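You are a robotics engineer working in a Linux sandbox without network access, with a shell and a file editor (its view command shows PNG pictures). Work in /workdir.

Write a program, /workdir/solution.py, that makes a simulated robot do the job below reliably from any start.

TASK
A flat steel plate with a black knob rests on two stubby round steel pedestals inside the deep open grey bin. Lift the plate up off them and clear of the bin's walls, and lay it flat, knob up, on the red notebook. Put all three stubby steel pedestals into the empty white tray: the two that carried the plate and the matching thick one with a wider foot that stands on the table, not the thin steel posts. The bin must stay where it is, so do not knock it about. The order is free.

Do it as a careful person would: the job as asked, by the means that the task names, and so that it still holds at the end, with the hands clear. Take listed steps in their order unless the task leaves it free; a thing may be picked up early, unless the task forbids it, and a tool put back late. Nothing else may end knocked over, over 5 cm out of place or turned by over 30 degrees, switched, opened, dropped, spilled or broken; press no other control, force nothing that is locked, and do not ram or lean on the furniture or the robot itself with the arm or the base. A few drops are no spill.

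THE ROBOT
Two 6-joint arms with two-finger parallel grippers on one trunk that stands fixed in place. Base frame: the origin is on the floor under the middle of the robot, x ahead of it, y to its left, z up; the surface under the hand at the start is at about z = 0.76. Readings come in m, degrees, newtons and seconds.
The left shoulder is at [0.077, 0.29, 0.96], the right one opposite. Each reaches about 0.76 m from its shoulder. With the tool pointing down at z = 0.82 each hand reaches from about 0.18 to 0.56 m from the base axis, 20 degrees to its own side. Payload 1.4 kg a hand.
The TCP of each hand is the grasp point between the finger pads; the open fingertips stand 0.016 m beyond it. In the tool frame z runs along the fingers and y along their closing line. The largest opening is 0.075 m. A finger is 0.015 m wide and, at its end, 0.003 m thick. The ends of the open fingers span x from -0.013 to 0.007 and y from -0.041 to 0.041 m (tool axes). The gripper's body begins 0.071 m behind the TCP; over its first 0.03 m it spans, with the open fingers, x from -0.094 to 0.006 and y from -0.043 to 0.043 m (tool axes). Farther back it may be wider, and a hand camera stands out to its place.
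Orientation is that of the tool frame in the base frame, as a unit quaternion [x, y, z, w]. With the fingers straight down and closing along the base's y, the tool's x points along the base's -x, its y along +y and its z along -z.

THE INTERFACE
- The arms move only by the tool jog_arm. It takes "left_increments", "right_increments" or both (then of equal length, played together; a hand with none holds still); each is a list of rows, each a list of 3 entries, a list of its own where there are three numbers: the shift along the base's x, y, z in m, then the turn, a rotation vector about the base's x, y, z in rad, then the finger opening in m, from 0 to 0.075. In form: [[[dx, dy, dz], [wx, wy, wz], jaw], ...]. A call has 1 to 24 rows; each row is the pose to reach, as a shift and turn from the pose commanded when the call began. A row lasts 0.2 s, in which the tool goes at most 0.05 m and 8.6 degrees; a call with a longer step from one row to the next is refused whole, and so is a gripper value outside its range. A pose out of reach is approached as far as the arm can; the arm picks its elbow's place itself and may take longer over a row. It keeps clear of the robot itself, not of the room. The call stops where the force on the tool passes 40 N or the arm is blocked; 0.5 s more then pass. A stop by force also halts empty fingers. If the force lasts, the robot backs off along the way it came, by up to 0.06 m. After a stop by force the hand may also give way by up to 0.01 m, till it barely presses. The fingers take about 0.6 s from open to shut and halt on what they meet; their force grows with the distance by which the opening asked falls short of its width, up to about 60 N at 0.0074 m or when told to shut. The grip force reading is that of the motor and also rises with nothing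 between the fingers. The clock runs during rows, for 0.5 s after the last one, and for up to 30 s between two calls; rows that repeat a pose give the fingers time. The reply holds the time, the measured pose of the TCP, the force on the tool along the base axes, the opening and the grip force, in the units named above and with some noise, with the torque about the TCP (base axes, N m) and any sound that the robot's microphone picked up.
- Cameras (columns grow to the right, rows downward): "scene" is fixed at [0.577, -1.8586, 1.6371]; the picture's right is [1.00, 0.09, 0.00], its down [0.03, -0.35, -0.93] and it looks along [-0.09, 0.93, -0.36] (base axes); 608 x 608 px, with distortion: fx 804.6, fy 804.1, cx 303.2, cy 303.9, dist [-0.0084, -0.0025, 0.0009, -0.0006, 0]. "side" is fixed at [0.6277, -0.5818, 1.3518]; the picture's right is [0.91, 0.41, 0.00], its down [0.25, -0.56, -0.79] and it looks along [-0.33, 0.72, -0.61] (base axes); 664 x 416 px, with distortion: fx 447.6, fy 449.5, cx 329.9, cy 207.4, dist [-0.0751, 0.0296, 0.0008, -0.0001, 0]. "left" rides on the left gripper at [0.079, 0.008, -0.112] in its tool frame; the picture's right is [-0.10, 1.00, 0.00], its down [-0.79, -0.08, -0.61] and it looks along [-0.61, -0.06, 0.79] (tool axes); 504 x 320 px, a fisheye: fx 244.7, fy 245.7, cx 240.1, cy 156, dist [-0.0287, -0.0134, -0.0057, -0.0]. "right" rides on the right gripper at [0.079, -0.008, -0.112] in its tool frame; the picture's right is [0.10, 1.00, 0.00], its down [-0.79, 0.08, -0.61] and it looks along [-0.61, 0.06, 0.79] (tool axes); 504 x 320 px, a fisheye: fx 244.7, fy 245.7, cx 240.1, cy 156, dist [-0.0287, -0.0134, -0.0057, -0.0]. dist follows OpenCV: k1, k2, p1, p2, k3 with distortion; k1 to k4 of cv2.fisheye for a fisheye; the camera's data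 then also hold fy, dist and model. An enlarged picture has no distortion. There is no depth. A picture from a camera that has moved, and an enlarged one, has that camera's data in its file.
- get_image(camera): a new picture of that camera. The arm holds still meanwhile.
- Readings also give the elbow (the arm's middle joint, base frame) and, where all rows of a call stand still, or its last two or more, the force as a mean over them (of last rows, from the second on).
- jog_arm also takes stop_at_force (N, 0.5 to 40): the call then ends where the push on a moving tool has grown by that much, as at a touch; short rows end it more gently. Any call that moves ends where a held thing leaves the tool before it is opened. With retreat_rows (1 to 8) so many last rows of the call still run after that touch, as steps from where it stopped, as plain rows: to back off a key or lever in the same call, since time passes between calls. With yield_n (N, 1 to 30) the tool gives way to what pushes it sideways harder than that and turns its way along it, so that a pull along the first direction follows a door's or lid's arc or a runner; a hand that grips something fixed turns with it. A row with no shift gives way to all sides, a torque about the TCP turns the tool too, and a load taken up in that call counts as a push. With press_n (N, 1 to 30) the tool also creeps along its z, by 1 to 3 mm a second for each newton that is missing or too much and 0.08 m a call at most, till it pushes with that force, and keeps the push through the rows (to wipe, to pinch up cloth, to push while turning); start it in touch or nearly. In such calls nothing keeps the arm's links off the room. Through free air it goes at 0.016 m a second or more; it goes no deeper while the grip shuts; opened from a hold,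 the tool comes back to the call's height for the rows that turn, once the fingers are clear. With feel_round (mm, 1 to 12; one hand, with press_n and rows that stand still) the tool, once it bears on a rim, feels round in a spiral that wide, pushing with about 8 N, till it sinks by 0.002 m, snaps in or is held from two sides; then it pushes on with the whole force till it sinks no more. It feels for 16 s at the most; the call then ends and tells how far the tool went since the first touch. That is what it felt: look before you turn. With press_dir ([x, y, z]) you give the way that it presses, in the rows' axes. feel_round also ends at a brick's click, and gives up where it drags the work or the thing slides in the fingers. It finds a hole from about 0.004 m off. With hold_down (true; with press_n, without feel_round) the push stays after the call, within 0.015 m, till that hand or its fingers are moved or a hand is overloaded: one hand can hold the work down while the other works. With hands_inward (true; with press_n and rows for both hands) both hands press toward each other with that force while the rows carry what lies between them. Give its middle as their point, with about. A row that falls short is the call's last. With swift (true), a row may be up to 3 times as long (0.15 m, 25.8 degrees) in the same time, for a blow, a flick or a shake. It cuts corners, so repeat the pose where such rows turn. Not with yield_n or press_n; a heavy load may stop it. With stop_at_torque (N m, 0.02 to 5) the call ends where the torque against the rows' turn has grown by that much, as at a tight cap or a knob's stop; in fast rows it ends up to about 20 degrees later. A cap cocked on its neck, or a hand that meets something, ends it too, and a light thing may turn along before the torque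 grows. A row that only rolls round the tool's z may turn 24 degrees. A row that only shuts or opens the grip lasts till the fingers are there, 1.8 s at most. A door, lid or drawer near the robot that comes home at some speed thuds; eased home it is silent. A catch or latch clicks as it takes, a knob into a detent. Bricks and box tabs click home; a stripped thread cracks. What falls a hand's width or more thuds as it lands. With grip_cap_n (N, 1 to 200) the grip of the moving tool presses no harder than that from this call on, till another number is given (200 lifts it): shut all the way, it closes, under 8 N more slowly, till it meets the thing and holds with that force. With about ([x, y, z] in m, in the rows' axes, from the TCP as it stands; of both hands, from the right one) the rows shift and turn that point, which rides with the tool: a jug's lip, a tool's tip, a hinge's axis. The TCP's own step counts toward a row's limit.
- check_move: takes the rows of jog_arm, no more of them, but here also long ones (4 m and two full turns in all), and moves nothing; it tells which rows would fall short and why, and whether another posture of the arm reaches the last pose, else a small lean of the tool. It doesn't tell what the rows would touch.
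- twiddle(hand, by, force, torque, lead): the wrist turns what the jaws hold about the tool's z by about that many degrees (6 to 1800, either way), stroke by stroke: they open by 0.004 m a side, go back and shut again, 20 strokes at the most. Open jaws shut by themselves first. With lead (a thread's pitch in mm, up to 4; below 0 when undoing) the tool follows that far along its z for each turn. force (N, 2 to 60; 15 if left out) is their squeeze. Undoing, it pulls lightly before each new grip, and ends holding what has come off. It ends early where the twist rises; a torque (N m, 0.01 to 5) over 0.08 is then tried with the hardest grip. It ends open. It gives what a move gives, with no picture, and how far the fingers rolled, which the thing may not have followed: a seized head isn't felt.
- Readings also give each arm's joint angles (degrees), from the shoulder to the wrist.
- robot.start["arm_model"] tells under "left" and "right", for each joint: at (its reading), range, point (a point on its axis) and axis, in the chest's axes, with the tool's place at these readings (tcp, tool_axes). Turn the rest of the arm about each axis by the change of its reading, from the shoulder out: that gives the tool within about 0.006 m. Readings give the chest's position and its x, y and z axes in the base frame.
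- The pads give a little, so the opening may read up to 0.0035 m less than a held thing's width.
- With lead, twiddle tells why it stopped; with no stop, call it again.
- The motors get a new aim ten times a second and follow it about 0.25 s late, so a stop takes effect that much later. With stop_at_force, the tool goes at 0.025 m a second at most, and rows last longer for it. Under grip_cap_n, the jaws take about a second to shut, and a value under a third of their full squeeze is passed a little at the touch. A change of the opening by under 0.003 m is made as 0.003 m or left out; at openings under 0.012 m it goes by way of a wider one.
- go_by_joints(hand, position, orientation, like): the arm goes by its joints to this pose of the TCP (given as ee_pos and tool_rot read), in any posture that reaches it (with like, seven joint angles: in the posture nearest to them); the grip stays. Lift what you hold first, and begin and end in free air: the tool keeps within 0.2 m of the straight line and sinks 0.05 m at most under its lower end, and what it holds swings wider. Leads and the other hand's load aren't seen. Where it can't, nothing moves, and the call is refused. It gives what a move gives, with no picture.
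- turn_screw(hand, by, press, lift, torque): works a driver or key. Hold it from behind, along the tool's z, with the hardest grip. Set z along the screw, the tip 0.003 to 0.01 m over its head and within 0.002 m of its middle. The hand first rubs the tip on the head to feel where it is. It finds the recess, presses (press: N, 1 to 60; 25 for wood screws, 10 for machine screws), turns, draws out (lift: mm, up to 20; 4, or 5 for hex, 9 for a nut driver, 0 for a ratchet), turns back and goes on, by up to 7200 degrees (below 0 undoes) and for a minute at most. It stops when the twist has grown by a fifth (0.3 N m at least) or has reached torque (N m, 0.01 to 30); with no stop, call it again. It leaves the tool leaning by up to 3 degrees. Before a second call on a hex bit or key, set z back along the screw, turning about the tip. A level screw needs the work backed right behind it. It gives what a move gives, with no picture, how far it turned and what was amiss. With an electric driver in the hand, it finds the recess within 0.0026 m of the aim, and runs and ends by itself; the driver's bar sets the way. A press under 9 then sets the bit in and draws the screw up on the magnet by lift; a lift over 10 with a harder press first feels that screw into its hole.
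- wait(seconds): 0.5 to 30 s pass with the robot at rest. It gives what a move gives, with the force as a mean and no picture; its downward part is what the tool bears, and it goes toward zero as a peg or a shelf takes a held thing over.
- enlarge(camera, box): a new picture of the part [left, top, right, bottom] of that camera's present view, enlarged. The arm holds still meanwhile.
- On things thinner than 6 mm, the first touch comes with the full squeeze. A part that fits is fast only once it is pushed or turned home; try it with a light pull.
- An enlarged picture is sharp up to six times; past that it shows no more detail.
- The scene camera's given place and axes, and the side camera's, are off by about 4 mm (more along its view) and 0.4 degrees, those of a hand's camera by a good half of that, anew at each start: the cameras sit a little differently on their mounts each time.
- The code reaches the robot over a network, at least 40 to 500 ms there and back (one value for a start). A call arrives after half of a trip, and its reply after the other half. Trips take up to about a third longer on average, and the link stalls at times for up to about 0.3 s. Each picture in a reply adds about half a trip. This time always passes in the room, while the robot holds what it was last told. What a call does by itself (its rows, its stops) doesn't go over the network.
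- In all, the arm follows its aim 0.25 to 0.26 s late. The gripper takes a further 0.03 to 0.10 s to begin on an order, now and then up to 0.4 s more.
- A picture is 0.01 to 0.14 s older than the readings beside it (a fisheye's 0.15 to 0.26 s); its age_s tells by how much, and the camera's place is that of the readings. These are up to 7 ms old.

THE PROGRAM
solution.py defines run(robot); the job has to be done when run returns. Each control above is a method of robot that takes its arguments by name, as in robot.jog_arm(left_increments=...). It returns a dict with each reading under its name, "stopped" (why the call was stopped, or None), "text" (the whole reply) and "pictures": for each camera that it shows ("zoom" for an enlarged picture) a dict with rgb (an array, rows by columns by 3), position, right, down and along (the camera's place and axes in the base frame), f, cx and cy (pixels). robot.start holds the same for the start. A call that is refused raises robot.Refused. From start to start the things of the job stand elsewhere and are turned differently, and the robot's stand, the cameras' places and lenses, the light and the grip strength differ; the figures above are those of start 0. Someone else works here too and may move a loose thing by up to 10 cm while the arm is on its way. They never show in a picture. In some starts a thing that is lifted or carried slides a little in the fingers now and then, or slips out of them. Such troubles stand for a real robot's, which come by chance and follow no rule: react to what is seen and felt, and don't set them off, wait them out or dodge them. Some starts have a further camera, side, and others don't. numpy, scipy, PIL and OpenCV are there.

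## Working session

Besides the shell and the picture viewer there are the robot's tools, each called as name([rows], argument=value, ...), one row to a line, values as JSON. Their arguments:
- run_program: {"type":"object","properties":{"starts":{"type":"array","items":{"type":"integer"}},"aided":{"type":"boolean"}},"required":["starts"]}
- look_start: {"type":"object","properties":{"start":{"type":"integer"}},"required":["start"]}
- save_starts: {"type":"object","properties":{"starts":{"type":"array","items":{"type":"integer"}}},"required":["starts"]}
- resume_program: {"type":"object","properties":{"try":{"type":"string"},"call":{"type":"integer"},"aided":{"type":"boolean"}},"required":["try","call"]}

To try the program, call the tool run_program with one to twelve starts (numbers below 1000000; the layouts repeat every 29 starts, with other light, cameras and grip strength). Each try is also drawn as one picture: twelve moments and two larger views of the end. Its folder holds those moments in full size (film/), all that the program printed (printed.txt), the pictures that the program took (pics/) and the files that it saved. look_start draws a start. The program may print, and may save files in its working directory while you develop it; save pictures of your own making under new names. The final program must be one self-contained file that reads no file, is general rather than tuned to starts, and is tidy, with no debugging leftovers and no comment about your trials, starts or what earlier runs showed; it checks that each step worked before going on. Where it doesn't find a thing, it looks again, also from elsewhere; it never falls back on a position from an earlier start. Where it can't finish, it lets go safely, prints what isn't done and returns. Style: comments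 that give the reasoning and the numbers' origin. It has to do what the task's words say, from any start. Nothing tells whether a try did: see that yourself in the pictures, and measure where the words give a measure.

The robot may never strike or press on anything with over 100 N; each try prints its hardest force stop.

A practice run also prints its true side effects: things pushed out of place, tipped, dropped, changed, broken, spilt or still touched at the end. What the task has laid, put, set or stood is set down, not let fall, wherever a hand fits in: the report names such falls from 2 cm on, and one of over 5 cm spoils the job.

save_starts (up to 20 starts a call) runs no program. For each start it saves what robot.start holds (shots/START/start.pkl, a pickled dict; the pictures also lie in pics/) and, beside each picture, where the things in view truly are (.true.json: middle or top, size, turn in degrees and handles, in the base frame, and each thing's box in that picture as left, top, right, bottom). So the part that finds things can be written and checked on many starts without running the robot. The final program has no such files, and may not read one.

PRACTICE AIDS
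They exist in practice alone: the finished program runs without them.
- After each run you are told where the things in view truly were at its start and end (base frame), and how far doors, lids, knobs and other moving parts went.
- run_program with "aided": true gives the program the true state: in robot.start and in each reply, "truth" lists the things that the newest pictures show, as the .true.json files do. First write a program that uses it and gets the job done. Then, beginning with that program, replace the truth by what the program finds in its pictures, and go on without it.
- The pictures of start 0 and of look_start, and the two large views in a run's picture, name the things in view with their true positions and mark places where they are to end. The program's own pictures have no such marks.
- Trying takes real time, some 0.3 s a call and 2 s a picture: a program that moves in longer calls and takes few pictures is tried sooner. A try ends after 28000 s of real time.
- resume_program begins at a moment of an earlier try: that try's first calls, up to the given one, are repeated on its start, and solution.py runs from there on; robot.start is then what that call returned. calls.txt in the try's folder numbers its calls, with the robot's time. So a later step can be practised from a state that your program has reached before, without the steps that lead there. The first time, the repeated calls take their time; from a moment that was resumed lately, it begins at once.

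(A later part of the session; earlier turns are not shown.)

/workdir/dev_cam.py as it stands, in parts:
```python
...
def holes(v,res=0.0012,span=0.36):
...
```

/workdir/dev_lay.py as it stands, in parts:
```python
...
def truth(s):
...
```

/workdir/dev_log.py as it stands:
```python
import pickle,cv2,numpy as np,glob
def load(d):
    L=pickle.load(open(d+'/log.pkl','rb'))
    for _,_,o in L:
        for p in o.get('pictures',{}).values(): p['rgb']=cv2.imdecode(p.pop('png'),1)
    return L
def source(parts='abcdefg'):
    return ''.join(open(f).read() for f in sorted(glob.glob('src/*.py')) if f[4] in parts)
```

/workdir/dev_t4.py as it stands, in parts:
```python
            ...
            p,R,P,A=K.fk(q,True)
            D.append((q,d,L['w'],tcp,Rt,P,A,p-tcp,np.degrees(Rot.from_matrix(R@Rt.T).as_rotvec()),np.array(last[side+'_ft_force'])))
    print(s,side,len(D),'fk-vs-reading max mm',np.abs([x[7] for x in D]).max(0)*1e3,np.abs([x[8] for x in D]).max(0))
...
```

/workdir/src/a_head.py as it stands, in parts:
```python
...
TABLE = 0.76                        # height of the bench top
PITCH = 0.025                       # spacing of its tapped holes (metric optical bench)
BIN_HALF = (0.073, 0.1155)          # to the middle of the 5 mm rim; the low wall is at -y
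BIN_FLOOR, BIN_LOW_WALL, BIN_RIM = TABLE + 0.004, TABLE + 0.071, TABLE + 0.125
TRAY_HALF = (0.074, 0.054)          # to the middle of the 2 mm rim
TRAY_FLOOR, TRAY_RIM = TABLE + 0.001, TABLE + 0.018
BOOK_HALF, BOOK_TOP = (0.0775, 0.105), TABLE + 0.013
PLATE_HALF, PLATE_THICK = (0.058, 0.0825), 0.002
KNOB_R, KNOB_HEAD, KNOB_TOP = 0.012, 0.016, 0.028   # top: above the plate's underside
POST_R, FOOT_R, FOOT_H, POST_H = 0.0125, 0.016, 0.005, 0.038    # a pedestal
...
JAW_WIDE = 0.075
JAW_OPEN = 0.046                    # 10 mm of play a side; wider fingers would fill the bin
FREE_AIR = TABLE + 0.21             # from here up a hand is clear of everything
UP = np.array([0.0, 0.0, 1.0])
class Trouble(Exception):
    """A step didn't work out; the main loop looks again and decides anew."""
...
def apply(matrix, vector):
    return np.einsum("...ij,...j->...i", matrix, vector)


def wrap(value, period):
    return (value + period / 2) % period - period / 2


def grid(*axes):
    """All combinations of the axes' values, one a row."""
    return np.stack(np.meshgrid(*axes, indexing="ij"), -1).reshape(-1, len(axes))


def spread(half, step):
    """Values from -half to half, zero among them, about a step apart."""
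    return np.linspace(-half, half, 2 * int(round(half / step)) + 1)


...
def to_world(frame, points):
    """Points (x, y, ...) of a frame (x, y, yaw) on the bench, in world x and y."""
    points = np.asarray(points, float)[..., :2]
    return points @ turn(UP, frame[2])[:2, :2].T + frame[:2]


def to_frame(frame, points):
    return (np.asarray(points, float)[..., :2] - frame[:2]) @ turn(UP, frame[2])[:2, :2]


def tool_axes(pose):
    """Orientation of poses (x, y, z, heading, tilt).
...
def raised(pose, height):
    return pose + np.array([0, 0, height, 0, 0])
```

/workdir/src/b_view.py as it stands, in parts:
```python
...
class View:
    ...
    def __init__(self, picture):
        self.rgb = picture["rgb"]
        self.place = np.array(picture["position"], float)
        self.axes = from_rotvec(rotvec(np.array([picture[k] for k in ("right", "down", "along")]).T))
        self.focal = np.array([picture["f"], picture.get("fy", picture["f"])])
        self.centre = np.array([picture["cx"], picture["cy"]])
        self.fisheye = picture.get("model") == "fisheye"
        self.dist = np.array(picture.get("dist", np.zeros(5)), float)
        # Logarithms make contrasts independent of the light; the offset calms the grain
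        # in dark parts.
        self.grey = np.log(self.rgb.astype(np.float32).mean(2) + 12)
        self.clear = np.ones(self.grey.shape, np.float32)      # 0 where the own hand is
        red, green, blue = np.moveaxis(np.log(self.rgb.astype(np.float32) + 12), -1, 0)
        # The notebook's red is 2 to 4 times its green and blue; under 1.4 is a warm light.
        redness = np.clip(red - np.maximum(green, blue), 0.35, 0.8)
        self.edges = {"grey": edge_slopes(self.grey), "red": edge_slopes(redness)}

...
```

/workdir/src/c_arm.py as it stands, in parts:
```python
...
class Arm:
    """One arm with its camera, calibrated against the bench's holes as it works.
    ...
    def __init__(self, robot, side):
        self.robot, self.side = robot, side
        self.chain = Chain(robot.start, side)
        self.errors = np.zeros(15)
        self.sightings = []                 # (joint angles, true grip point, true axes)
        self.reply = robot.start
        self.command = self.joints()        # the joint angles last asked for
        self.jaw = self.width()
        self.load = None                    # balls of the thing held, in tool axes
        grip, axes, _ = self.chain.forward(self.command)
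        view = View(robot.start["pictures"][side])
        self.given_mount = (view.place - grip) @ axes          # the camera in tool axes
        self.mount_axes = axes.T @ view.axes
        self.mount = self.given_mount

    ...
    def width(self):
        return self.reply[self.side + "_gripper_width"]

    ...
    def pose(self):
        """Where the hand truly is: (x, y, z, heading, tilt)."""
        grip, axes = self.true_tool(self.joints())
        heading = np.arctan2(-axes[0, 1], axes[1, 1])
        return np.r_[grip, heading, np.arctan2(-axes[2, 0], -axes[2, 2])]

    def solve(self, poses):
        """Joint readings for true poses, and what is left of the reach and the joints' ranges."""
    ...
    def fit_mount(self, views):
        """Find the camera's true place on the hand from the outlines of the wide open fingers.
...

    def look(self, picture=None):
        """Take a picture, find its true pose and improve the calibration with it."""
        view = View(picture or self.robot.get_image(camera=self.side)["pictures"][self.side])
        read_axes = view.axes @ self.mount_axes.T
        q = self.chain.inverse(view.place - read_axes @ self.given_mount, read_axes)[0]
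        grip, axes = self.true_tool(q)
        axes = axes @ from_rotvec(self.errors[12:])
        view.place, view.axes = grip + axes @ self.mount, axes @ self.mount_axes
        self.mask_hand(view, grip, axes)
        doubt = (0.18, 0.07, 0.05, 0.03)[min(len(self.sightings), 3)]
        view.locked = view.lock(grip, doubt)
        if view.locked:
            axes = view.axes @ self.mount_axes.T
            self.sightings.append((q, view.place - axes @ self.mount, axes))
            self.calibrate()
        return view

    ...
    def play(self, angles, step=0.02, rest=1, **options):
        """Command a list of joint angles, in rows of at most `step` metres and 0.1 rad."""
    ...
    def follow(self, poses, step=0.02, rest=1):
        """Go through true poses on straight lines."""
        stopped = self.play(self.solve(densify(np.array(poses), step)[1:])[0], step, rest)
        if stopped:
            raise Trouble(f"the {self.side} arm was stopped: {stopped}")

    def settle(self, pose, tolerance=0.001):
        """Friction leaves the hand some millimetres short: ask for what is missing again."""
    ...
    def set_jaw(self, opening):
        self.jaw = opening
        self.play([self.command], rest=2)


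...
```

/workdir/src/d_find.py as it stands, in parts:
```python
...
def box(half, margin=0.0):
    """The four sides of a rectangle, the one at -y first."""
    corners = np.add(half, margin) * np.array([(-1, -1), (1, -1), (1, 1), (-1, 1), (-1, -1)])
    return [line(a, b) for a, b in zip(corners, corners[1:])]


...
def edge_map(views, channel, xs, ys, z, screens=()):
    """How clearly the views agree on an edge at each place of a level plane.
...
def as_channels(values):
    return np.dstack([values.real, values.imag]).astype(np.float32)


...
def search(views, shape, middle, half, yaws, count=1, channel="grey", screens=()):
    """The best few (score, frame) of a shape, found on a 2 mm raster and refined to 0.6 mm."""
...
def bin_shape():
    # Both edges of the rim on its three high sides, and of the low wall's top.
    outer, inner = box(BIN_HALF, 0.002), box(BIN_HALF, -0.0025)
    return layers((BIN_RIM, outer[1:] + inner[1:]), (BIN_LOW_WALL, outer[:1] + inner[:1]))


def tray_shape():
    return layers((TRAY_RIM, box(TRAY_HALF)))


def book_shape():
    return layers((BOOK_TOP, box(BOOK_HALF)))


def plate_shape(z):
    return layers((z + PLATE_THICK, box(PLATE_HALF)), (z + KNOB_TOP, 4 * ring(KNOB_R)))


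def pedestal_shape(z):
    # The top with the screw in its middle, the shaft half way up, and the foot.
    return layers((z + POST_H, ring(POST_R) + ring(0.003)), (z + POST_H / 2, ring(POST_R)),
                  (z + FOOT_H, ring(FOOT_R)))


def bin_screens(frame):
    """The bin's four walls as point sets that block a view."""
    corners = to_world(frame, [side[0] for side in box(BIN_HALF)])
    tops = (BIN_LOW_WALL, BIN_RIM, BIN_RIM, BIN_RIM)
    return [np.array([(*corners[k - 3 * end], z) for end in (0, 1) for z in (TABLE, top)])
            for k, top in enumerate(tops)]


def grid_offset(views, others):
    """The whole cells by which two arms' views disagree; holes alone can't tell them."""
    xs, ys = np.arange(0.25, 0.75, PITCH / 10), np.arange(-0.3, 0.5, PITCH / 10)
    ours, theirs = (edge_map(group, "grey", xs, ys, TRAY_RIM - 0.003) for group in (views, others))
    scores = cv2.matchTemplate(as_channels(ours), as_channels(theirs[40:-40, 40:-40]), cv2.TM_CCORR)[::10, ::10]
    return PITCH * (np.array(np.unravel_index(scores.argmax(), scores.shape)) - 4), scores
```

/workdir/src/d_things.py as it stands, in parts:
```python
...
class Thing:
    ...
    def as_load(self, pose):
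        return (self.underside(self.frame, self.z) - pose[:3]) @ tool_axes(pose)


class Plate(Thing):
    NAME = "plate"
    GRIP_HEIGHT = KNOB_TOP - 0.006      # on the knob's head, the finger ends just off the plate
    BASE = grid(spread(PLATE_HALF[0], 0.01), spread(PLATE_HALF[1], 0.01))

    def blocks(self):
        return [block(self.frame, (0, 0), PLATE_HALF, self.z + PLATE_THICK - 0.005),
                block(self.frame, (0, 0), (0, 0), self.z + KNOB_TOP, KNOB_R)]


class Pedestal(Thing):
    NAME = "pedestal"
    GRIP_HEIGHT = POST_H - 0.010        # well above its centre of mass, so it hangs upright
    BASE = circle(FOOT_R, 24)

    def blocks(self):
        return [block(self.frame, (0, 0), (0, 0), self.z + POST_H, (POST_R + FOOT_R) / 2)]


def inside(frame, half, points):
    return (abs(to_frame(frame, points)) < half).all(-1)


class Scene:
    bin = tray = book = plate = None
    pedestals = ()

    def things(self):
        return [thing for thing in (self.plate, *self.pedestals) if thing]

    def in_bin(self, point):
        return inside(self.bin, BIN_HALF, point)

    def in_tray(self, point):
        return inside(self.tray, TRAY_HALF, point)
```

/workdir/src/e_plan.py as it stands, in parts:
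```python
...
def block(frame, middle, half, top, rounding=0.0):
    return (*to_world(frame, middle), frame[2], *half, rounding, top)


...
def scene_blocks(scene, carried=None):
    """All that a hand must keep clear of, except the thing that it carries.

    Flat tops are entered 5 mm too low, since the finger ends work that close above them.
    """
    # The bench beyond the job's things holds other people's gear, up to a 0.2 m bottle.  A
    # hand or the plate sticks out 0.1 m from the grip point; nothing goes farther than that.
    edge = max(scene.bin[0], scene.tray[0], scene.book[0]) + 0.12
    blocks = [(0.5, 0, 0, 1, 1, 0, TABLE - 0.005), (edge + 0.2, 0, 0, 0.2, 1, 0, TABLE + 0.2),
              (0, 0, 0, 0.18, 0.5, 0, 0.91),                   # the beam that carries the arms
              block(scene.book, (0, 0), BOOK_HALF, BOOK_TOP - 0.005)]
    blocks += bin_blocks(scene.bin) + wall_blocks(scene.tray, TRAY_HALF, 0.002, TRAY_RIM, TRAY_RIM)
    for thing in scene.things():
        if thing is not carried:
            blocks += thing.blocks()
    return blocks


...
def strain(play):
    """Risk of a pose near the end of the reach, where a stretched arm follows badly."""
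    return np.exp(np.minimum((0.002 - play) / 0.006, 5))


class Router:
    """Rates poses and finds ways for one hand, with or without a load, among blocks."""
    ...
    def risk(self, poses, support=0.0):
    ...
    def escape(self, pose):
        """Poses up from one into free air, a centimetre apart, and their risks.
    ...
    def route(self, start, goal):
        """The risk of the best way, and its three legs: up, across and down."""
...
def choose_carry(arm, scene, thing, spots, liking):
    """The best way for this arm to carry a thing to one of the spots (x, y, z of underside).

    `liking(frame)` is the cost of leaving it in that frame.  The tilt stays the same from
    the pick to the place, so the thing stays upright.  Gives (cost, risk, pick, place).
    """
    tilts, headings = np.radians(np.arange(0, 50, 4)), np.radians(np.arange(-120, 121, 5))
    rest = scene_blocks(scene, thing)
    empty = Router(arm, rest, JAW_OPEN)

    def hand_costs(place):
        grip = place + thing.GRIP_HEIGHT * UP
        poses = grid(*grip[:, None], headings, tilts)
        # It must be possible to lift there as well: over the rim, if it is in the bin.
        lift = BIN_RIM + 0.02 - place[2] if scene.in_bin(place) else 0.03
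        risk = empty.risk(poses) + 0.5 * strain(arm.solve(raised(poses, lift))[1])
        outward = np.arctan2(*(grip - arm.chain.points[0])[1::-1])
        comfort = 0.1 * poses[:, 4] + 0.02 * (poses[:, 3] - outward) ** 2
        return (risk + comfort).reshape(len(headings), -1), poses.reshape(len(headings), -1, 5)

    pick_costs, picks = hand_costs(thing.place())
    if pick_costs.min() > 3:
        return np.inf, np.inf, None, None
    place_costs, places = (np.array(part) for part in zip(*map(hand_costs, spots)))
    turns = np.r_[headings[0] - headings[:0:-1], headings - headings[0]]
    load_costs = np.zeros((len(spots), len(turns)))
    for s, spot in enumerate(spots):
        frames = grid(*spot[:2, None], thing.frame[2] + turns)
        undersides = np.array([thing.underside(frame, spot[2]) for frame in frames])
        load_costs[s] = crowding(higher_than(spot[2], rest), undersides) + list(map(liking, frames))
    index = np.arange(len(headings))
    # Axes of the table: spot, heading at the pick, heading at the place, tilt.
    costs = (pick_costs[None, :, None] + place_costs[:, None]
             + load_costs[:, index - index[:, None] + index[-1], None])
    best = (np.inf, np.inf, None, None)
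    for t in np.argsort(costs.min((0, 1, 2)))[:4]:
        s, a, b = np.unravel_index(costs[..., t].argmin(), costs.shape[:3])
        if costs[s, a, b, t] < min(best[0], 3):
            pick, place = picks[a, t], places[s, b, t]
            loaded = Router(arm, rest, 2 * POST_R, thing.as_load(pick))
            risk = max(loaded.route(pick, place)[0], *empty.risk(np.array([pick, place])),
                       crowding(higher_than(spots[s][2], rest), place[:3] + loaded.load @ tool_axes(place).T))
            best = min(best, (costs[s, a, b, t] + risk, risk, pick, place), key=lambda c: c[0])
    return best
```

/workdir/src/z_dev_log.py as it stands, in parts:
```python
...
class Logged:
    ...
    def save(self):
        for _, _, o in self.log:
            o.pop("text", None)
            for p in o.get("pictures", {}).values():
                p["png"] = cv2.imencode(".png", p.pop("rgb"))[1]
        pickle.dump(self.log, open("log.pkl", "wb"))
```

View /workdir/v/a.png

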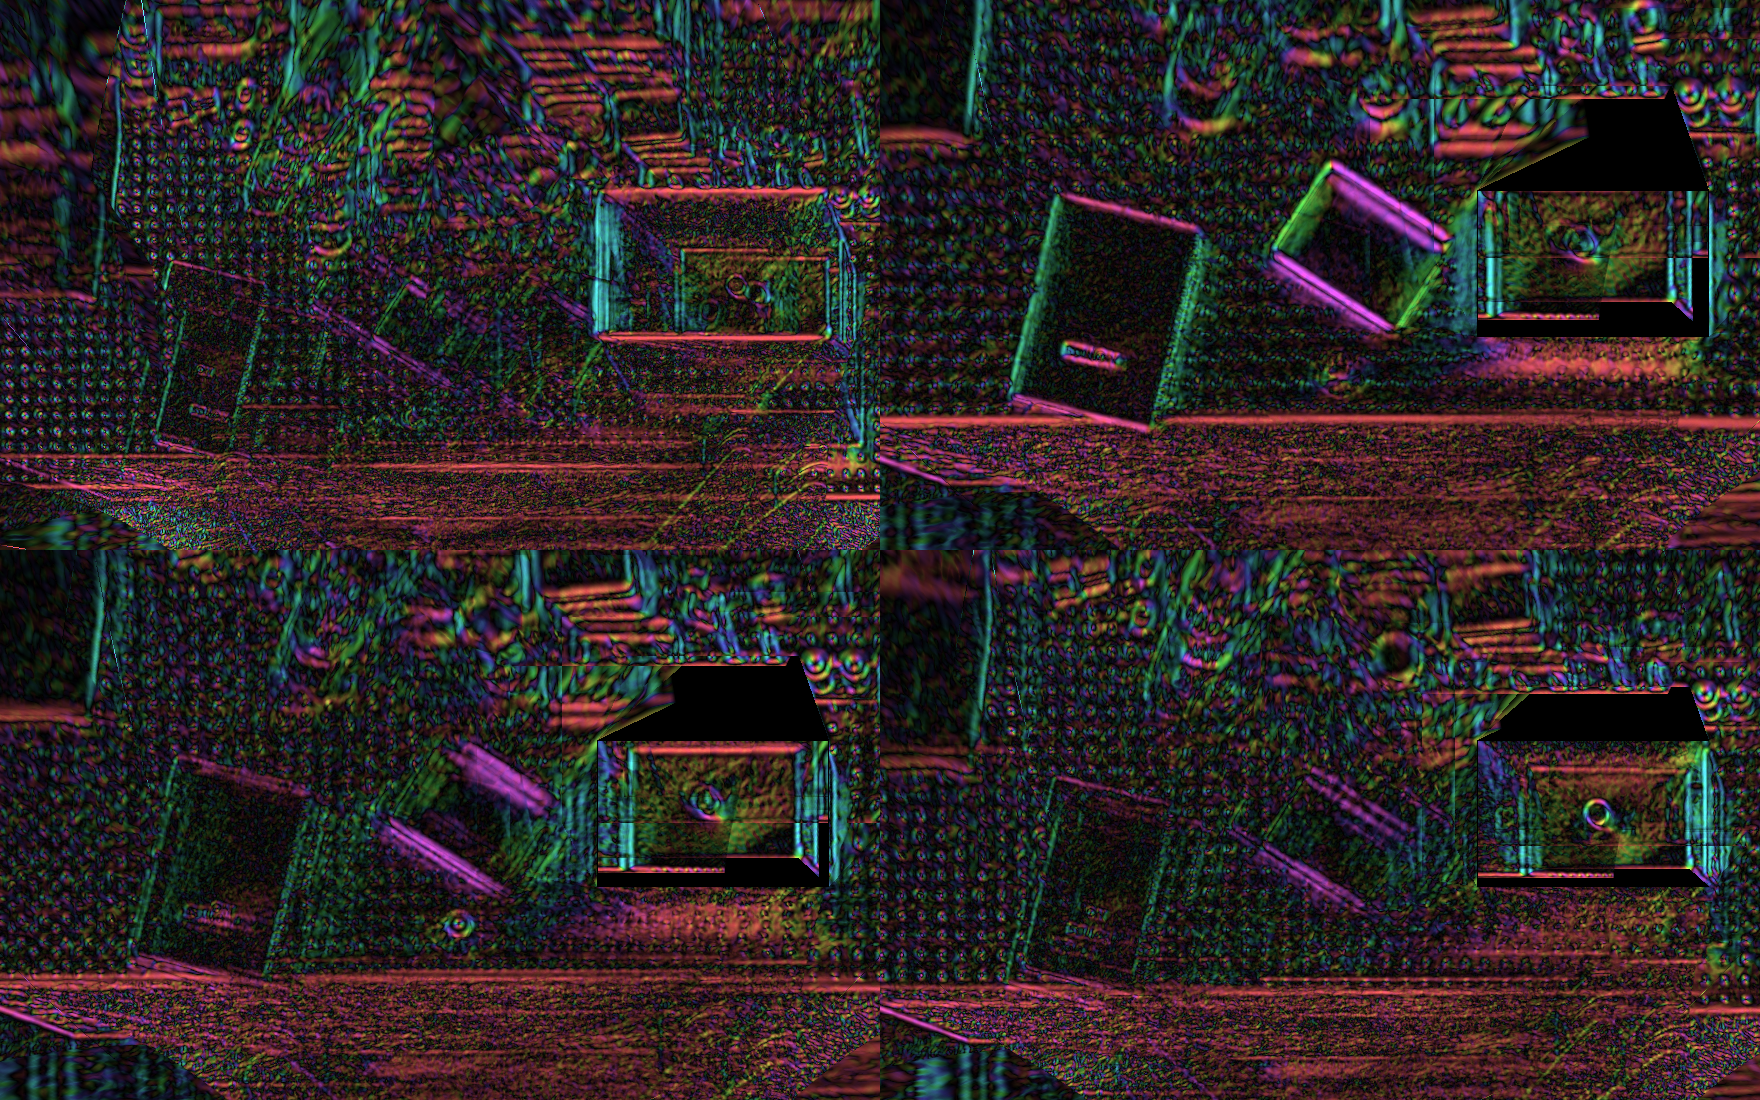

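```bash
cd /workdir; python3 - <<'E'
s=open('src/d_find.py').read()
i=s.index('def grid_offset')
s=s[:i]+'''def grid_offset(views, others):
    """The whole cells by which two arms' views disagree; holes alone can't tell them."""
    xs, ys = np.arange(0.25, 0.75, PITCH / 10), np.arange(-0.3, 0.5, PITCH / 10)
    scores = 0
    for channel in ("grey", "red"):                            # the tray and the notebook
        ours, theirs = (as_channels(edge_map(group, channel, xs, ys, TRAY_RIM - 0.003))
                        for group in (views, others))
        scores = scores + cv2.matchTemplate(ours, theirs[30:-30, 30:-30], cv2.TM_CCORR)[::10, ::10]
    print("offset scores", np.sort(scores.ravel())[::-1][:4].round())  # DEV
    return PITCH * (np.array(np.unravel_index(scores.argmax(), scores.shape)) - 3)
'''
open('src/d_find.py','w').write(s)
s=open('src/d_things.py').read()
i=s.index('class Scene')
s=s[:i]+'''class Scene:
    """Where everything is, as last seen."""

    MIDDLE, HALF = (0.48, 0.07), (0.22, 0.38)                  # the bench within the arms' reach
    HALF_TURN = np.radians(np.arange(0, 180, 3))

    def __init__(self):
        self.bin = self.tray = self.book = self.plate = None
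        self.pedestals = []

    def things(self):
        return [thing for thing in (self.plate, *self.pedestals) if thing]

    def in_bin(self, point):
        return inside(self.bin, BIN_HALF, point)

    def in_tray(self, point):
        return inside(self.tray, TRAY_HALF, point)

    def on_book(self, point):
        return inside(self.book, BOOK_HALF, point)

    def far_edge(self):
        """Beyond this x the bench holds other people's gear.

        A hand or the plate sticks out 0.1 m from the grip point, and no more is needed.
        """
        return max(self.bin[0], self.tray[0], self.book[0]) + 0.12

    def find(self, views, name, shape, yaws, least, channel="grey"):
        screens = () if name == "bin" else bin_screens(self.bin)
        (score, frame), = search(views, shape, self.MIDDLE, self.HALF, yaws, 1, channel, screens)
        print("  ", name, round(float(score), 2), frame.round(4))  # DEV
        if score < least:
            raise Trouble(f"the {name} isn't in sight")
        return frame

    def update(self, views):
        if self.bin is None:
            self.bin = self.find(views, "bin", bin_shape(), np.r_[self.HALF_TURN, self.HALF_TURN - np.pi], 0.2)
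        self.book = self.find(views, "notebook", book_shape(), self.HALF_TURN, 0.15, "red")
        self.plate = self.find_plate(views)
        covered = self.tray is not None and inside(self.plate.frame, PLATE_HALF, self.tray)
        if not covered:
            self.tray = self.find(views, "tray", tray_shape(), self.HALF_TURN, 0.25)
        self.pedestals = self.find_pedestals(views)

    def find_plate(self, views):
        """The plate is on its pedestals, or else on the tray's rim or the notebook."""
        screens, on_pedestals = bin_screens(self.bin), BIN_FLOOR + POST_H
        found = [(*search(views, plate_shape(z), middle, half, self.HALF_TURN, screens=screens)[0], z)
                 for z, middle, half in ((on_pedestals, self.bin, (0.04, 0.04)),
                                         (BOOK_TOP + 0.002, self.MIDDLE, self.HALF))]
        print("   plate", [(round(float(s), 2), f.round(4)) for s, f, _ in found])  # DEV
        score, frame, z = max(found, key=lambda item: item[0])
        if score < 0.25:
            raise Trouble("the plate isn't in sight")
        if z != on_pedestals:
            z = TRAY_RIM if self.in_tray(frame) else BOOK_TOP if self.on_book(frame) else TABLE
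        return Plate(frame, z)

    def find_pedestals(self, views):
        pedestals = []
        for score, frame in search(views, pedestal_shape(TABLE + 0.002), self.MIDDLE, self.HALF,
                                   np.zeros(1), 8, screens=bin_screens(self.bin)):
            # The knob has much the same size and height, and so has some of the other gear.
            if inside(self.plate.frame, PLATE_HALF, frame) or frame[0] > self.far_edge() - 0.02:
                continue
            print("   pedestal", round(float(score), 2), frame.round(4)[:2])  # DEV
            if score > 0.17:
                z = BIN_FLOOR if self.in_bin(frame) else TRAY_FLOOR if self.in_tray(frame) else TABLE
                pedestals.append(Pedestal(frame, z))
        return pedestals[:1 if self.in_bin(self.plate.frame) else 3]
'''
s=s.replace('''    NAME = "plate"
''','''    NAME, WIDTH = "plate", 2 * KNOB_R
''').replace('''    NAME = "pedestal"
''','''    NAME, WIDTH = "pedestal", 2 * POST_R
''').replace('''                block(self.frame, (0, 0), (0, 0), self.z + KNOB_TOP, KNOB_R)]
''','''                block(self.frame, (0, 0), (0, 0), self.z + KNOB_TOP, KNOB_R)]

    def shape(self):
        return plate_shape(self.z)
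''').replace('''(POST_R + FOOT_R) / 2)]
''','''(POST_R + FOOT_R) / 2)]

    def shape(self):
        return pedestal_shape(self.z)
''')
open('src/d_things.py','w').write(s)
s=open('src/e_plan.py').read()
s=s.replace('''    # The bench beyond the job's things holds other people's gear, up to a 0.2 m bottle.  A
    # hand or the plate sticks out 0.1 m from the grip point; nothing goes farther than that.
    edge = max(scene.bin[0], scene.tray[0], scene.book[0]) + 0.12
    blocks = [(0.5, 0, 0, 1, 1, 0, TABLE - 0.005), (edge + 0.2, 0, 0, 0.2, 1, 0, TABLE + 0.2),
''','''    blocks = [(0.5, 0, 0, 1, 1, 0, TABLE - 0.005),
              (scene.far_edge() + 0.2, 0, 0, 0.2, 1, 0, TABLE + 0.2),      # as high as a bottle
''')
s=s.replace('''    empty = Router(arm, rest, JAW_OPEN)

    def hand_costs(place):''','''    taking, leaving = Router(arm, rest, JAW_OPEN), Router(arm, rest, JAW_LOOSE)

    def hand_costs(place, router=leaving):''').replace("risk = empty.risk(poses) +","risk = router.risk(poses) +").replace("hand_costs(thing.place())","hand_costs(thing.place(), taking)")
s=s.replace("*empty.risk(np.array([pick, place])),","taking.risk(pick[None])[0], leaving.risk(place[None])[0],")
open('src/e_plan.py','w').write(s)
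s=open('src/a_head.py').read()
s=s.replace("FREE_AIR =","JAW_LOOSE = 0.040                   # enough to let go, between the tray's rims\nFREE_AIR =",1)
open('src/a_head.py','w').write(s)
s=open('src/c_arm.py').read()
s=s.replace('''            self.sightings.append((q, view.place - axes @ self.mount, axes))
''','''            print(f"   [{self.side} lock {len(view.holes)}]", (1e3 * (view.place - axes @ self.mount - grip)).round(1))  # DEV
            self.sightings.append((q, view.place - axes @ self.mount, axes))
''').replace('''    def look(self''','''    def renumber(self, offset, views):
        """Move this arm's world, and its views, by whole cells of the grid of holes."""
        offset = np.r_[offset, 0]
        self.sightings = [(q, grip + offset, axes) for q, grip, axes in self.sightings]
        self.errors[9:12] += offset
        for view in views:
            view.place, view.holes = view.place + offset, view.holes + offset[:2]

    def look(self''')
s=s.replace("        self.load = None                    # balls of the thing held, in tool axes\n","")
open('src/c_arm.py','w').write(s)
s=open('src/b_view.py').read()
s=s.replace('''        red, green, blue =''','''        self.holes = np.zeros((0, 2))                          # those that it shows of the bench
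        red, green, blue =''')
open('src/b_view.py','w').write(s)
E
cat > src/f_job.py <<'E'


# -------------------------------------------------------------------------- the job
def viewpoint(arm, target, heading):
    """A pose in free air, facing about that way, from which the hand's camera sees a target."""
    headings, tilts = grid(heading + spread(1.0, 0.1), spread(0.35, 0.035) + 0.35).T
    camera = apply(tool_axes(np.c_[np.zeros((len(tilts), 3)), headings, tilts]), arm.mount)
    # The fingers leave the picture free from 2 to 33 degrees ahead of their own direction.
    ahead = (FREE_AIR + camera[:, 2] - target[2]) * np.tan(tilts + 0.36)
    places = target[:2] - camera[:, :2] - ahead[:, None] * np.c_[np.cos(headings), np.sin(headings)]
    poses = np.c_[places, np.full(len(tilts), FREE_AIR), headings, tilts]
    cost = (abs(headings - heading) + tilts + strain(arm.solve(poses)[1] - 0.01)
            + 50 * np.maximum(0.28 - poses[:, 0], 0))          # nearer is the robot's own beam
    return poses[cost.argmin()]


class Job:
    def __init__(self, robot):
        self.left, self.right = Arm(robot, "left"), Arm(robot, "right")
        self.scene = Scene()
        self.last = self.right              # the arm that may still be over the middle
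        self.bench = set()                  # the holes seen so far, in cells

    # ---- looking
    def tour(self, arm, swing):
        """Pictures of one arm's side of the bench; it ends out of the other arm's way."""
        scene = self.scene
        middle, bin_, book = (np.array(usual if frame is None else frame[:2]) for frame, usual in (
            (scene.tray, (0.5, 0.05)), (scene.bin, (0.5, -0.15)), (scene.book, (0.47, 0.28))))
        middle = middle - (0.04, 0)                            # with the bench in front of it
        if arm is self.right:
            targets = [(middle, 0.15), (bin_, 0.7), (bin_, 1.45)]
        else:
            targets = [(middle, -0.3), (middle, -1.2), (book, 0.0)]
        views = []
        arm.jaw = JAW_WIDE
        for place, heading in targets:
            height = BIN_LOW_WALL if place is bin_ else TRAY_RIM
            arm.follow([arm.pose(), viewpoint(arm, np.r_[place, height], heading + swing)], 0.03, rest=2)
            views.append(arm.look())
        return [view for view in views if view.locked]

    def prepare(self):
        """Calibrate both arms and bring them into one frame; gives their pictures."""
        for arm, y in ((self.left, 0.3), (self.right, -0.3)):
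            start = arm.pose()
            arm.follow([start, raised(start, max(FREE_AIR + 0.02 - start[2], 0)),
                        np.array([0.33, y, FREE_AIR + 0.02, 0, 0.1])], 0.03, rest=2)
        views = {}
        for arm in (self.right, self.left):
            first = arm.look()
            views[arm] = [first] * first.locked + self.tour(arm, 0)
            arm.fit_mount(views[arm])
        self.left.renumber(grid_offset(views[self.right], views[self.left]), views[self.left])
        return views[self.right] + views[self.left]

    def survey(self, swing):
        other = self.left if self.last is self.right else self.right
        return self.tour(self.last, swing) + self.tour(other, swing)

    # ---- deciding
    def plate_is_done(self):
        scene = self.scene
        return scene.plate.z == BOOK_TOP and inside(scene.book, (0.03, 0.03), scene.plate.frame)

    def undone(self):
        scene = self.scene
        placed = sum(scene.in_tray(p.frame) for p in scene.pedestals)
        return ([] if self.plate_is_done() else ["the plate is not on the notebook"]) + (
            [] if placed == 3 else [f"{3 - placed} of the pedestals are not in the tray"])

    def errands(self):
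        """What could be carried next, best first, as (thing, spots, liking)."""
        scene = self.scene

        def spots(frame, xs, ys, z):
            places = to_world(frame, grid(xs, ys))
            return np.c_[places, np.full(len(places), z)]

        if not self.plate_is_done():
            yield (scene.plate, spots(scene.book, [0], [0], BOOK_TOP),
                   lambda frame: 3 * wrap(frame[2] - scene.book[2], np.pi) ** 2)
            # Neither arm may reach both the bin and the notebook.  The empty tray, between
            # them, is the one free place large enough to change hands.
            if scene.plate.z != TRAY_RIM:
                shifts = spread(0.03, 0.015)
                yield scene.plate, spots(scene.tray, shifts, shifts, TRAY_RIM), self.wobble
            return
        # The back of the bin allows the least tilt, so the least reach: it has first choice.
        waiting = sorted((p for p in scene.pedestals if not scene.in_tray(p.frame)),
                         key=lambda p: -to_frame(scene.bin, p.frame)[1] if scene.in_bin(p.frame) else 1)
        for pedestal in waiting:
            # Three rows 44 mm apart leave room for the fingers between any two pedestals.
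            yield pedestal, spots(scene.tray, spread(0.044, 0.044), spread(0.02, 0.01), TRAY_FLOOR), lambda _: 0
        for pedestal in waiting:
            if scene.in_bin(pedestal.frame):
                yield pedestal, self.relay_spots(), lambda _: 0

    def wobble(self, frame):
        """Cost of resting the plate on the tray's rim, from how well its middle is supported."""
        rim = to_world(self.scene.tray, np.concatenate(box(TRAY_HALF))[::4])
        under = rim[inside(frame, np.subtract(PLATE_HALF, 0.006), rim)]    # 6 mm for errors
        if len(under) < 3:
            return 9
        margin = cv2.pointPolygonTest(cv2.convexHull(under.astype(np.float32)), tuple(frame[:2]), True)
        return np.exp(min((0.012 - margin) / 0.008, 3))

    def relay_spots(self):
        """Bare places near the tray: holes whose neighbours were all seen as well."""
        around = list(itertools.product((-1, 0, 1), repeat=2))
        places = PITCH * np.array([(i, j) for i, j in self.bench
                                   if all((i + a, j + b) in self.bench for a, b in around)]).reshape(-1, 2)
        places = places[np.linalg.norm(places - self.scene.tray[:2] + (0.08, 0), axis=1).argsort()[:16]]
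        return np.c_[places, np.full(len(places), TABLE)]

    def choose(self):
        """The first errand that is easy for an arm, or else the least risky one."""
        choices = []
        for thing, spots, liking in self.errands():
            for arm in (self.left, self.right):
                choices.append((*choose_carry(arm, self.scene, thing, spots, liking), arm, thing))
            best = min(choices, key=lambda choice: choice[0])
            print("   choice", thing.NAME, [(round(float(c[0]), 2), round(float(c[1]), 2)) for c in choices[-2:]])  # DEV
            if best[0] < 1 and best[1] < 0.25:                 # over 5.5 mm of room everywhere
                break
        if not choices or best[1] > 0.6:
            raise Trouble("there is no safe way to go on")
        return best[2:]

    # ---- carrying
    def pick_up(self, arm, thing, pick):
        """Go to a thing, look at it once more and grip it.  Gives the pose of the grip."""
        _, (up, across, down) = Router(arm, scene_blocks(self.scene), JAW_OPEN).route(arm.pose(), pick)
        hover = max(len(down) - 7, 0)
        arm.jaw = JAW_OPEN
        arm.follow([*up, *across], 0.03)
        arm.follow(down[:hover + 1], rest=2)
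        view = arm.look()
        (score, frame), = search([view], thing.shape(), thing.frame, (0.012, 0.012), thing.frame[2:],
                                 screens=bin_screens(self.scene.bin))
        print("   hover", round(float(score), 2), (1e3 * (frame - thing.frame)[:2]).round(1), view.locked)  # DEV
        if score < 0.15:
            raise Trouble(f"the {thing.NAME} is no longer there")
        down = down + np.r_[frame[:2] - thing.frame[:2], 0, 0, 0]
        thing.frame = frame
        arm.follow(down[hover:-3], 0.01)
        arm.settle(down[-4])                                   # the last pose above the thing
        arm.follow(down[-4:], 0.01)
        arm.settle(down[-1])
        arm.set_jaw(0)
        print("   grip", arm.width(), arm.reply[arm.side + "_grasp_force"], (1e3 * (arm.pose() - down[-1])).round(1))  # DEV
        if not thing.WIDTH - 0.006 < arm.width() < thing.WIDTH + 0.003:
            raise Trouble(f"the fingers missed the {thing.NAME}")
        return down[-1]

    def set_down(self, arm, place):
        """Lower the load until the hand stops following, and let go."""
        arm.settle(raised(place, 0.015))
        offset = arm.command - arm.solve(raised(place, 0.015))[0]
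        heights = []
        for depth in np.arange(0.012, -0.025, -0.003):
            stopped = arm.play([arm.solve(raised(place, depth))[0] + offset], rest=0)
            heights.append(arm.pose()[2] - place[2])
            print(f"     down {depth * 1e3:.0f}", (1e3 * (arm.pose() - place)).round(1), arm.reply[arm.side + "_ft_force"], stopped)  # DEV
            if stopped:
                raise Trouble(f"the {arm.side} arm was stopped: {stopped}")
            if len(heights) > 3 and heights[-4] - heights[-1] < 0.002:
                break
        arm.play([arm.solve(raised(place, depth + 0.006))[0] + offset], rest=0)
        print("     eased", (1e3 * (arm.pose() - place)).round(1), arm.reply[arm.side + "_ft_force"])  # DEV
        arm.set_jaw(JAW_LOOSE)
        print("     open", (1e3 * (arm.pose() - place)).round(1), arm.reply[arm.side + "_ft_force"], arm.width())  # DEV

    def carry(self, pick, place, arm, thing):
        print(f"{arm.robot.now:.0f}s CARRY", arm.side, thing.NAME, (pick * [1, 1, 1, 57.3, 57.3]).round(3), (place * [1, 1, 1, 57.3, 57.3]).round(3))  # DEV
        self.last = arm
        pick = self.pick_up(arm, thing, pick)
        router = Router(arm, scene_blocks(self.scene, thing), thing.WIDTH, thing.as_load(pick))
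        _, (up, across, down) = router.route(pick, place)
        arm.follow(up, 0.01)
        print("   lifted", arm.width(), (1e3 * (arm.pose() - up[-1])).round(1))  # DEV
        arm.follow(across)
        print("   across", arm.width(), (1e3 * (arm.pose() - across[-1])).round(1))  # DEV
        arm.follow(down[:-2] if len(down) > 3 else down[:2], 0.015)
        self.set_down(arm, place)
        thing.frame, thing.z = np.r_[place[:2], thing.frame[2] + place[3] - pick[3]], place[2] - thing.GRIP_HEIGHT

    def withdraw(self, arm):
        if arm.jaw < JAW_LOOSE:
            arm.set_jaw(JAW_LOOSE)
        arm.follow(Router(arm, scene_blocks(self.scene), arm.jaw).escape(arm.pose())[0], 0.015)

    def run(self):
        views = self.prepare()
        for attempt in range(10):
            self.bench |= {tuple(cell) for view in views for cell in np.round(view.holes / PITCH).astype(int)}
            swing = 0
            try:
                self.scene.update(views)
                if not self.undone():
                    print("Done.")
                    return
                self.carry(*self.choose())
            except Trouble as trouble:
                print(f"{self.left.robot.now:.0f}s", "Trouble:", trouble)
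                swing = (0.25, -0.25)[attempt % 2]
            if self.last.pose()[2] < FREE_AIR - 0.015:
                self.withdraw(self.last)
            views = self.survey(swing)
E
cat > src/z_dev_run.py <<'E'

def run(robot):
    np.set_printoptions(suppress=True, linewidth=200)
    robot = Logged(robot)
    try:
        Job(robot).run()
    finally:
        robot.save()
E
cat > build.sh <<'E'
#!/bin/sh
cd /workdir; cat src/a_*.py src/b_*.py src/c_*.py src/d_find.py src/d_things.py src/e_*.py src/f_*.py src/z_dev_log.py src/z_dev_run.py > solution.py; python3 -c "import ast;ast.parse(open('solution.py').read())"; wc -l solution.py
E
chmod +x build.sh; ./build.sh
cat > dev_p3.py <<'E'
import pickle,time,sys
from dev_log import source
from dev_lay import truth
exec(source('abcdef'))
np.set_printoptions(precision=3,suppress=True,linewidth=200)
def scene_of(s):
    T=truth(s);sc=Scene()
    f=lambda t:np.r_[t.get('centre',t.get('top'))[:2],np.radians(t['yaw'])]
    sc.bin=f(T['parts bin']);sc.tray=f(T.get('drying tray') or T['traytop']);sc.book=f(T['notebook'])
    sc.plate=Plate(sc.bin+[0,-.005,0],.802)
    sc.pedestals=[Pedestal([*p[:2],0],.76) for p in T['peds'] if p[2]<.78]
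    return sc
import builtins
for s in map(int,sys.argv[1:]):
    st=pickle.load(open(f'shots/{s}/start.pkl','rb'))
    class Rb: start=st
    J=Job(Rb);sc=J.scene=scene_of(s);t=time.time()
    J.bench={(i,j) for i in range(int(round((sc.bin[0]-.1375)/PITCH+.1)),30) for j in range(-16,20) if not any(inside(f,np.add(h,.004),np.array([i,j])*PITCH) for f,h in((sc.bin,BIN_HALF),(sc.tray,TRAY_HALF),(sc.book,BOOK_HALF)))}
    out=[];log=[]
    print=lambda *a:log.append(a)
    for k in range(8):
        if not J.undone(): break
        try: pick,place,arm,th=J.choose()
        except Trouble as e: out.append('FAIL '+str(log[-1]));break
        r=min(x for l in log for x in l[2]);log=[]
        out.append('%s%s t%d h%d>%d %.2f/%.2f'%(arm.side[0],th.NAME[:2],np.degrees(pick[4])+.5,np.degrees(pick[3]),np.degrees(place[3]),*r))
        was=sc.in_bin(th.frame) and th is sc.plate
        th.frame,th.z=np.r_[place[:2],th.frame[2]+place[3]-pick[3]],round(place[2]-th.GRIP_HEIGHT,6)
        for z in (TRAY_RIM,BOOK_TOP):
            if abs(th.z-z)<1e-5: th.z=z
        if was: sc.pedestals+=[Pedestal(sc.bin+[0,y,0],BIN_FLOOR) for y in (-.05,.04)]
    builtins.print(s,' | '.join(out),'%.0fs'%(time.time()-t),flush=True)
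E
export OMP_NUM_THREADS=1; (python3 dev_p3.py $(seq 0 14) > v/p1.txt 2>&1 & python3 dev_p3.py $(seq 15 28) > v/p2.txt 2>&1; wait); cat v/p1.txt v/p2.txt
```

```text
1151 solution.py
0 rpl t48 h80>65 0.72/0.17 | rpe t28 h90>20 0.37/0.11 | rpe t24 h90>0 0.35/0.10 | lpe t32 h-20>0 0.38/0.10 9s
1 rpl t24 h14>14 0.31/0.10 | lpl t16 h-90>-5 0.19/0.06 | rpe t28 h90>14 0.36/0.11 | rpe t12 h90>0 0.31/0.10 | lpe t28 h0>0 0.37/0.10 18s
2 lpl t32 h-14>-20 0.47/0.12 | rpe t28 h90>20 0.36/0.11 | rpe t24 h90>5 0.35/0.10 | lpe t48 h-45>0 0.58/0.13 9s
3 rpl t32 h90>0 0.28/0.09 | lpl t0 h85>5 0.17/0.03 | rpe t28 h90>20 0.37/0.11 | rpe t24 h90>0 0.35/0.10 | lpe t28 h-40>0 0.34/0.10 12s
4 rpl t36 h90>0 0.30/0.10 | lpl t20 h0>-45 0.20/0.05 | rpe t28 h90>5 0.43/0.11 | rpe t32 h90>20 0.30/0.05 | lpe t44 h-5>-5 0.47/0.11 11s
5 rpl t48 h85>-5 0.35/0.10 | lpl t28 h-14>50 0.24/0.06 | rpe t32 h80>5 0.38/0.06 | lpe t32 h-29>0 0.24/0.05 | rpe t32 h80>0 0.98/0.34 | lpe t36 h0>0 0.40/0.11 15s
6 rpl t48 h100>25 0.57/0.13 | rpe t28 h90>20 0.37/0.11 | rpe t24 h90>0 0.35/0.10 | lpe t28 h-40>0 0.34/0.10 9s
7 rpl t32 h90>0 0.30/0.09 | lpl t16 h-10>55 0.18/0.04 | rpe t28 h90>20 0.37/0.11 | rpe t24 h90>0 0.35/0.10 | lpe t44 h-25>0 0.50/0.12 13s
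8 rpl t32 h0>0 0.37/0.10 | lpl t28 h-55>40 0.25/0.07 | rpe t32 h80>14 0.34/0.06 | lpe t48 h-20>0 0.55/0.13 | rpe t32 h80>45 0.88/0.34 | lpe t44 h-25>0 0.45/0.12 16s
9 rpl t12 h90>0 0.24/0.09 | lpl t8 h5>5 0.15/0.03 | rpe t4 h-90>90 0.26/0.06 | rpe t12 h90>-5 0.33/0.10 | lpe t24 h-90>0 0.58/0.16 14s
10 rpl t48 h95>50 0.56/0.13 | rpe t28 h90>20 0.37/0.11 | rpe t24 h90>0 0.35/0.10 | lpe t28 h-35>0 0.34/0.10 8s
11 rpl t24 h90>0 0.25/0.09 | lpl t24 h-5>-45 0.22/0.05 | rpe t28 h90>10 0.36/0.11 | rpe t16 h90>0 0.32/0.10 | lpe t32 h-50>0 0.38/0.10 11s
12 rpl t32 h0>5 0.31/0.10 | lpl t24 h-35>35 0.21/0.05 | rpe t32 h80>29 0.38/0.06 | rpe t24 h45>35 0.46/0.15 | rpe t32 h80>45 0.88/0.34 | rpe t44 h50>45 0.52/0.14 16s
13 rpl t24 h90>0 0.25/0.09 | lpl t20 h-14>80 0.22/0.05 | rpe t28 h90>14 0.36/0.11 | rpe t12 h90>5 0.32/0.10 | lpe t36 h-35>5 0.42/0.10 11s
14 rpl t44 h90>14 0.31/0.10 | lpl t8 h-20>-5 0.12/0.03 | rpe t28 h90>35 0.46/0.11 | rpe t40 h90>20 0.43/0.08 | lpe t28 h-20>35 0.37/0.09 14s
15 rpl t12 h90>0 0.22/0.09 | lpl t12 h-5>-14 0.14/0.04 | rpe t4 h-90>0 0.27/0.06 | rpe t12 h90>5 0.19/0.04 | lpe t28 h-29>0 0.36/0.10 14s
16 rpl t28 h0>50 0.23/0.09 | lpl t8 h-5>-14 0.11/0.04 | rpe t32 h80>45 0.31/0.06 | lpe t40 h-14>5 0.38/0.09 | rpe t32 h80>55 1.39/0.34 | lpe t16 h-80>5 0.32/0.10 18s
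17 rpl t28 h10>10 0.33/0.10 | lpl t24 h-35>-35 0.24/0.06 | rpe t32 h80>14 0.34/0.06 | rpe t24 h50>0 0.31/0.10 | rpe t32 h80>0 0.90/0.34 | lpe t44 h0>0 0.46/0.12 17s
18 lpl t32 h-14>-40 0.48/0.12 | rpe t28 h90>20 0.36/0.11 | rpe t24 h90>5 0.35/0.10 | lpe t28 h-55>0 0.34/0.10 11s
19 rpl t44 h85>-5 0.35/0.10 | lpl t28 h0>-35 0.23/0.06 | rpe t32 h80>5 0.39/0.06 | lpe t28 h-35>0 0.22/0.04 | rpe t32 h80>50 0.97/0.34 | lpe t36 h-25>0 0.39/0.11 15s
20 rpl t24 h5>29 0.20/0.09 | lpl t0 h-95>80 0.13/0.03 | rpe t28 h90>40 0.36/0.11 | rpe t16 h90>0 0.34/0.10 | lpe t28 h-50>-5 0.34/0.10 12s
21 rpl t44 h90>0 0.36/0.10 | lpl t16 h0>-14 0.16/0.05 | rpe t28 h90>14 0.50/0.11 | rpe t40 h90>10 0.44/0.08 | lpe t48 h0>-14 0.55/0.13 14s
22 rpl t48 h90>5 0.47/0.11 | lpl t20 h-10>10 0.19/0.05 | rpe t36 h80>20 0.51/0.10 | lpe t48 h0>0 0.33/0.05 | FAIL ('   choice', 'pedestal', [(4.43, 2.08), (1.77, 0.68)]) 16s
23 rpl t32 h90>0 0.28/0.09 | lpl t0 h85>0 0.17/0.03 | rpe t28 h90>20 0.37/0.11 | rpe t24 h90>0 0.35/0.10 | lpe t28 h-5>0 0.36/0.10 11s
24 rpl t24 h90>0 0.25/0.09 | lpl t20 h-10>-20 0.18/0.05 | rpe t28 h90>20 0.36/0.11 | rpe t16 h90>-5 0.33/0.10 | lpe t28 h-25>-5 0.36/0.11 11s
25 rpl t48 h95>25 0.78/0.13 | rpe t28 h90>20 0.36/0.11 | rpe t20 h90>0 0.34/0.10 | lpe t32 h-40>-5 0.37/0.10 7s
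26 rpl t36 h90>14 0.28/0.10 | lpl t0 h85>-14 0.14/0.02 | rpe t28 h90>5 0.45/0.11 | rpe t36 h90>20 0.31/0.04 | lpe t44 h-25>-5 0.49/0.12 10s
27 lpl t32 h-14>-5 0.47/0.12 | rpe t28 h90>14 0.44/0.11 | rpe t28 h90>0 0.41/0.11 | lpe t28 h-55>0 0.36/0.10 11s
28 lpl t32 h-14>35 0.47/0.12 | rpe t28 h90>20 0.36/0.11 | rpe t24 h90>5 0.35/0.10 | lpe t44 h-40>0 0.50/0.12 10s
```

```bash
cd /workdir; wc -l src/*; python3 - <<'E'
s=open('src/e_plan.py').read()
s=s.replace("np.radians(np.arange(0, 50, 4))","np.radians(np.arange(-20, 50, 4))")
s=s.replace("0.5 * strain(arm.solve(raised(poses, lift))[1])","0.4 * np.tanh(strain(arm.solve(raised(poses, lift))[1]))")
s=s.replace("comfort = 0.1 * poses[:, 4] +","comfort = 0.2 * poses[:, 4] ** 2 +")
s=s.replace("np.argsort(costs.min((0, 1, 2)))[:4]","np.argsort(costs.min((0, 1, 2)))[:6]")
open('src/e_plan.py','w').write(s)
E
export OMP_NUM_THREADS=1; (python3 dev_p3.py 0 5 8 12 16 > v/p1.txt 2>&1 & python3 dev_p3.py 17 19 22 21 9 > v/p2.txt 2>&1; wait); cat v/p1.txt v/p2.txt; ./build.sh
```

```text
   96 src/a_head.py
  128 src/b_view.py
  276 src/c_arm.py
  129 src/d_find.py
  122 src/d_things.py
  164 src/e_plan.py
  209 src/f_job.py
   19 src/z_dev_log.py
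    8 src/z_dev_run.py
   26 src/z_dev_survey.py
 1177 total
0 rpl t48 h80>65 0.81/0.17 | rpe t28 h90>20 0.37/0.11 | rpe t20 h90>5 0.33/0.10 | lpe t32 h-20>0 0.39/0.10 10s
5 rpl t44 h85>-5 0.43/0.10 | lpl t24 h-14>50 0.22/0.05 | rpe t28 h90>14 0.87/0.12 | rpe t36 h80>20 0.55/0.10 | lpe t36 h-29>0 0.43/0.11 9s
8 rpl t28 h14>14 0.37/0.10 | lpl t28 h-55>40 0.25/0.07 | rpe t32 h80>14 0.34/0.06 | lpe t48 h-20>0 0.66/0.13 | rpe t-15 h-95>-70 0.49/0.10 | lpe t44 h-29>0 0.53/0.12 17s
12 rpl t32 h0>5 0.32/0.10 | lpl t24 h-35>35 0.20/0.05 | rpe t32 h80>29 0.38/0.06 | rpe t24 h45>35 0.45/0.15 | rpe t32 h80>45 0.88/0.34 | rpe t44 h50>45 0.60/0.14 19s
16 rpl t28 h0>50 0.22/0.09 | lpl t8 h-5>-14 0.09/0.04 | rpe t28 h90>45 0.80/0.12 | rpe t32 h80>5 0.44/0.09 | lpe t36 h-20>5 0.47/0.11 11s
17 rpl t28 h10>10 0.33/0.10 | lpl t24 h-35>-35 0.22/0.06 | rpe t32 h80>14 0.34/0.06 | rpe t24 h50>0 0.29/0.10 | rpe t-15 h-95>-70 0.49/0.10 | lpe t44 h-29>0 0.53/0.12 19s
19 rpl t44 h85>-5 0.43/0.10 | lpl t24 h-10>-45 0.22/0.05 | rpe t28 h90>14 0.87/0.12 | rpe t36 h80>20 0.55/0.10 | lpe t36 h-35>0 0.43/0.11 9s
22 rpl t48 h90>5 0.57/0.11 | lpl t20 h-5>14 0.16/0.05 | rpe t36 h80>14 0.53/0.10 | lpe t44 h0>0 0.44/0.06 | rpe t28 h90>10 0.94/0.19 | lpe t20 h0>0 0.25/0.08 22s
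21 rpl t40 h95>5 0.43/0.10 | lpl t16 h0>-14 0.13/0.05 | rpe t28 h90>14 0.49/0.11 | rpe t40 h90>10 0.49/0.08 | lpe t48 h0>-14 0.67/0.13 15s
9 rpl t12 h90>0 0.22/0.09 | lpl t8 h5>5 0.13/0.03 | rpe t4 h-90>90 0.25/0.06 | rpe t12 h90>-5 0.30/0.10 | lpe t24 h-90>0 0.56/0.16 20s
1151 solution.py
```

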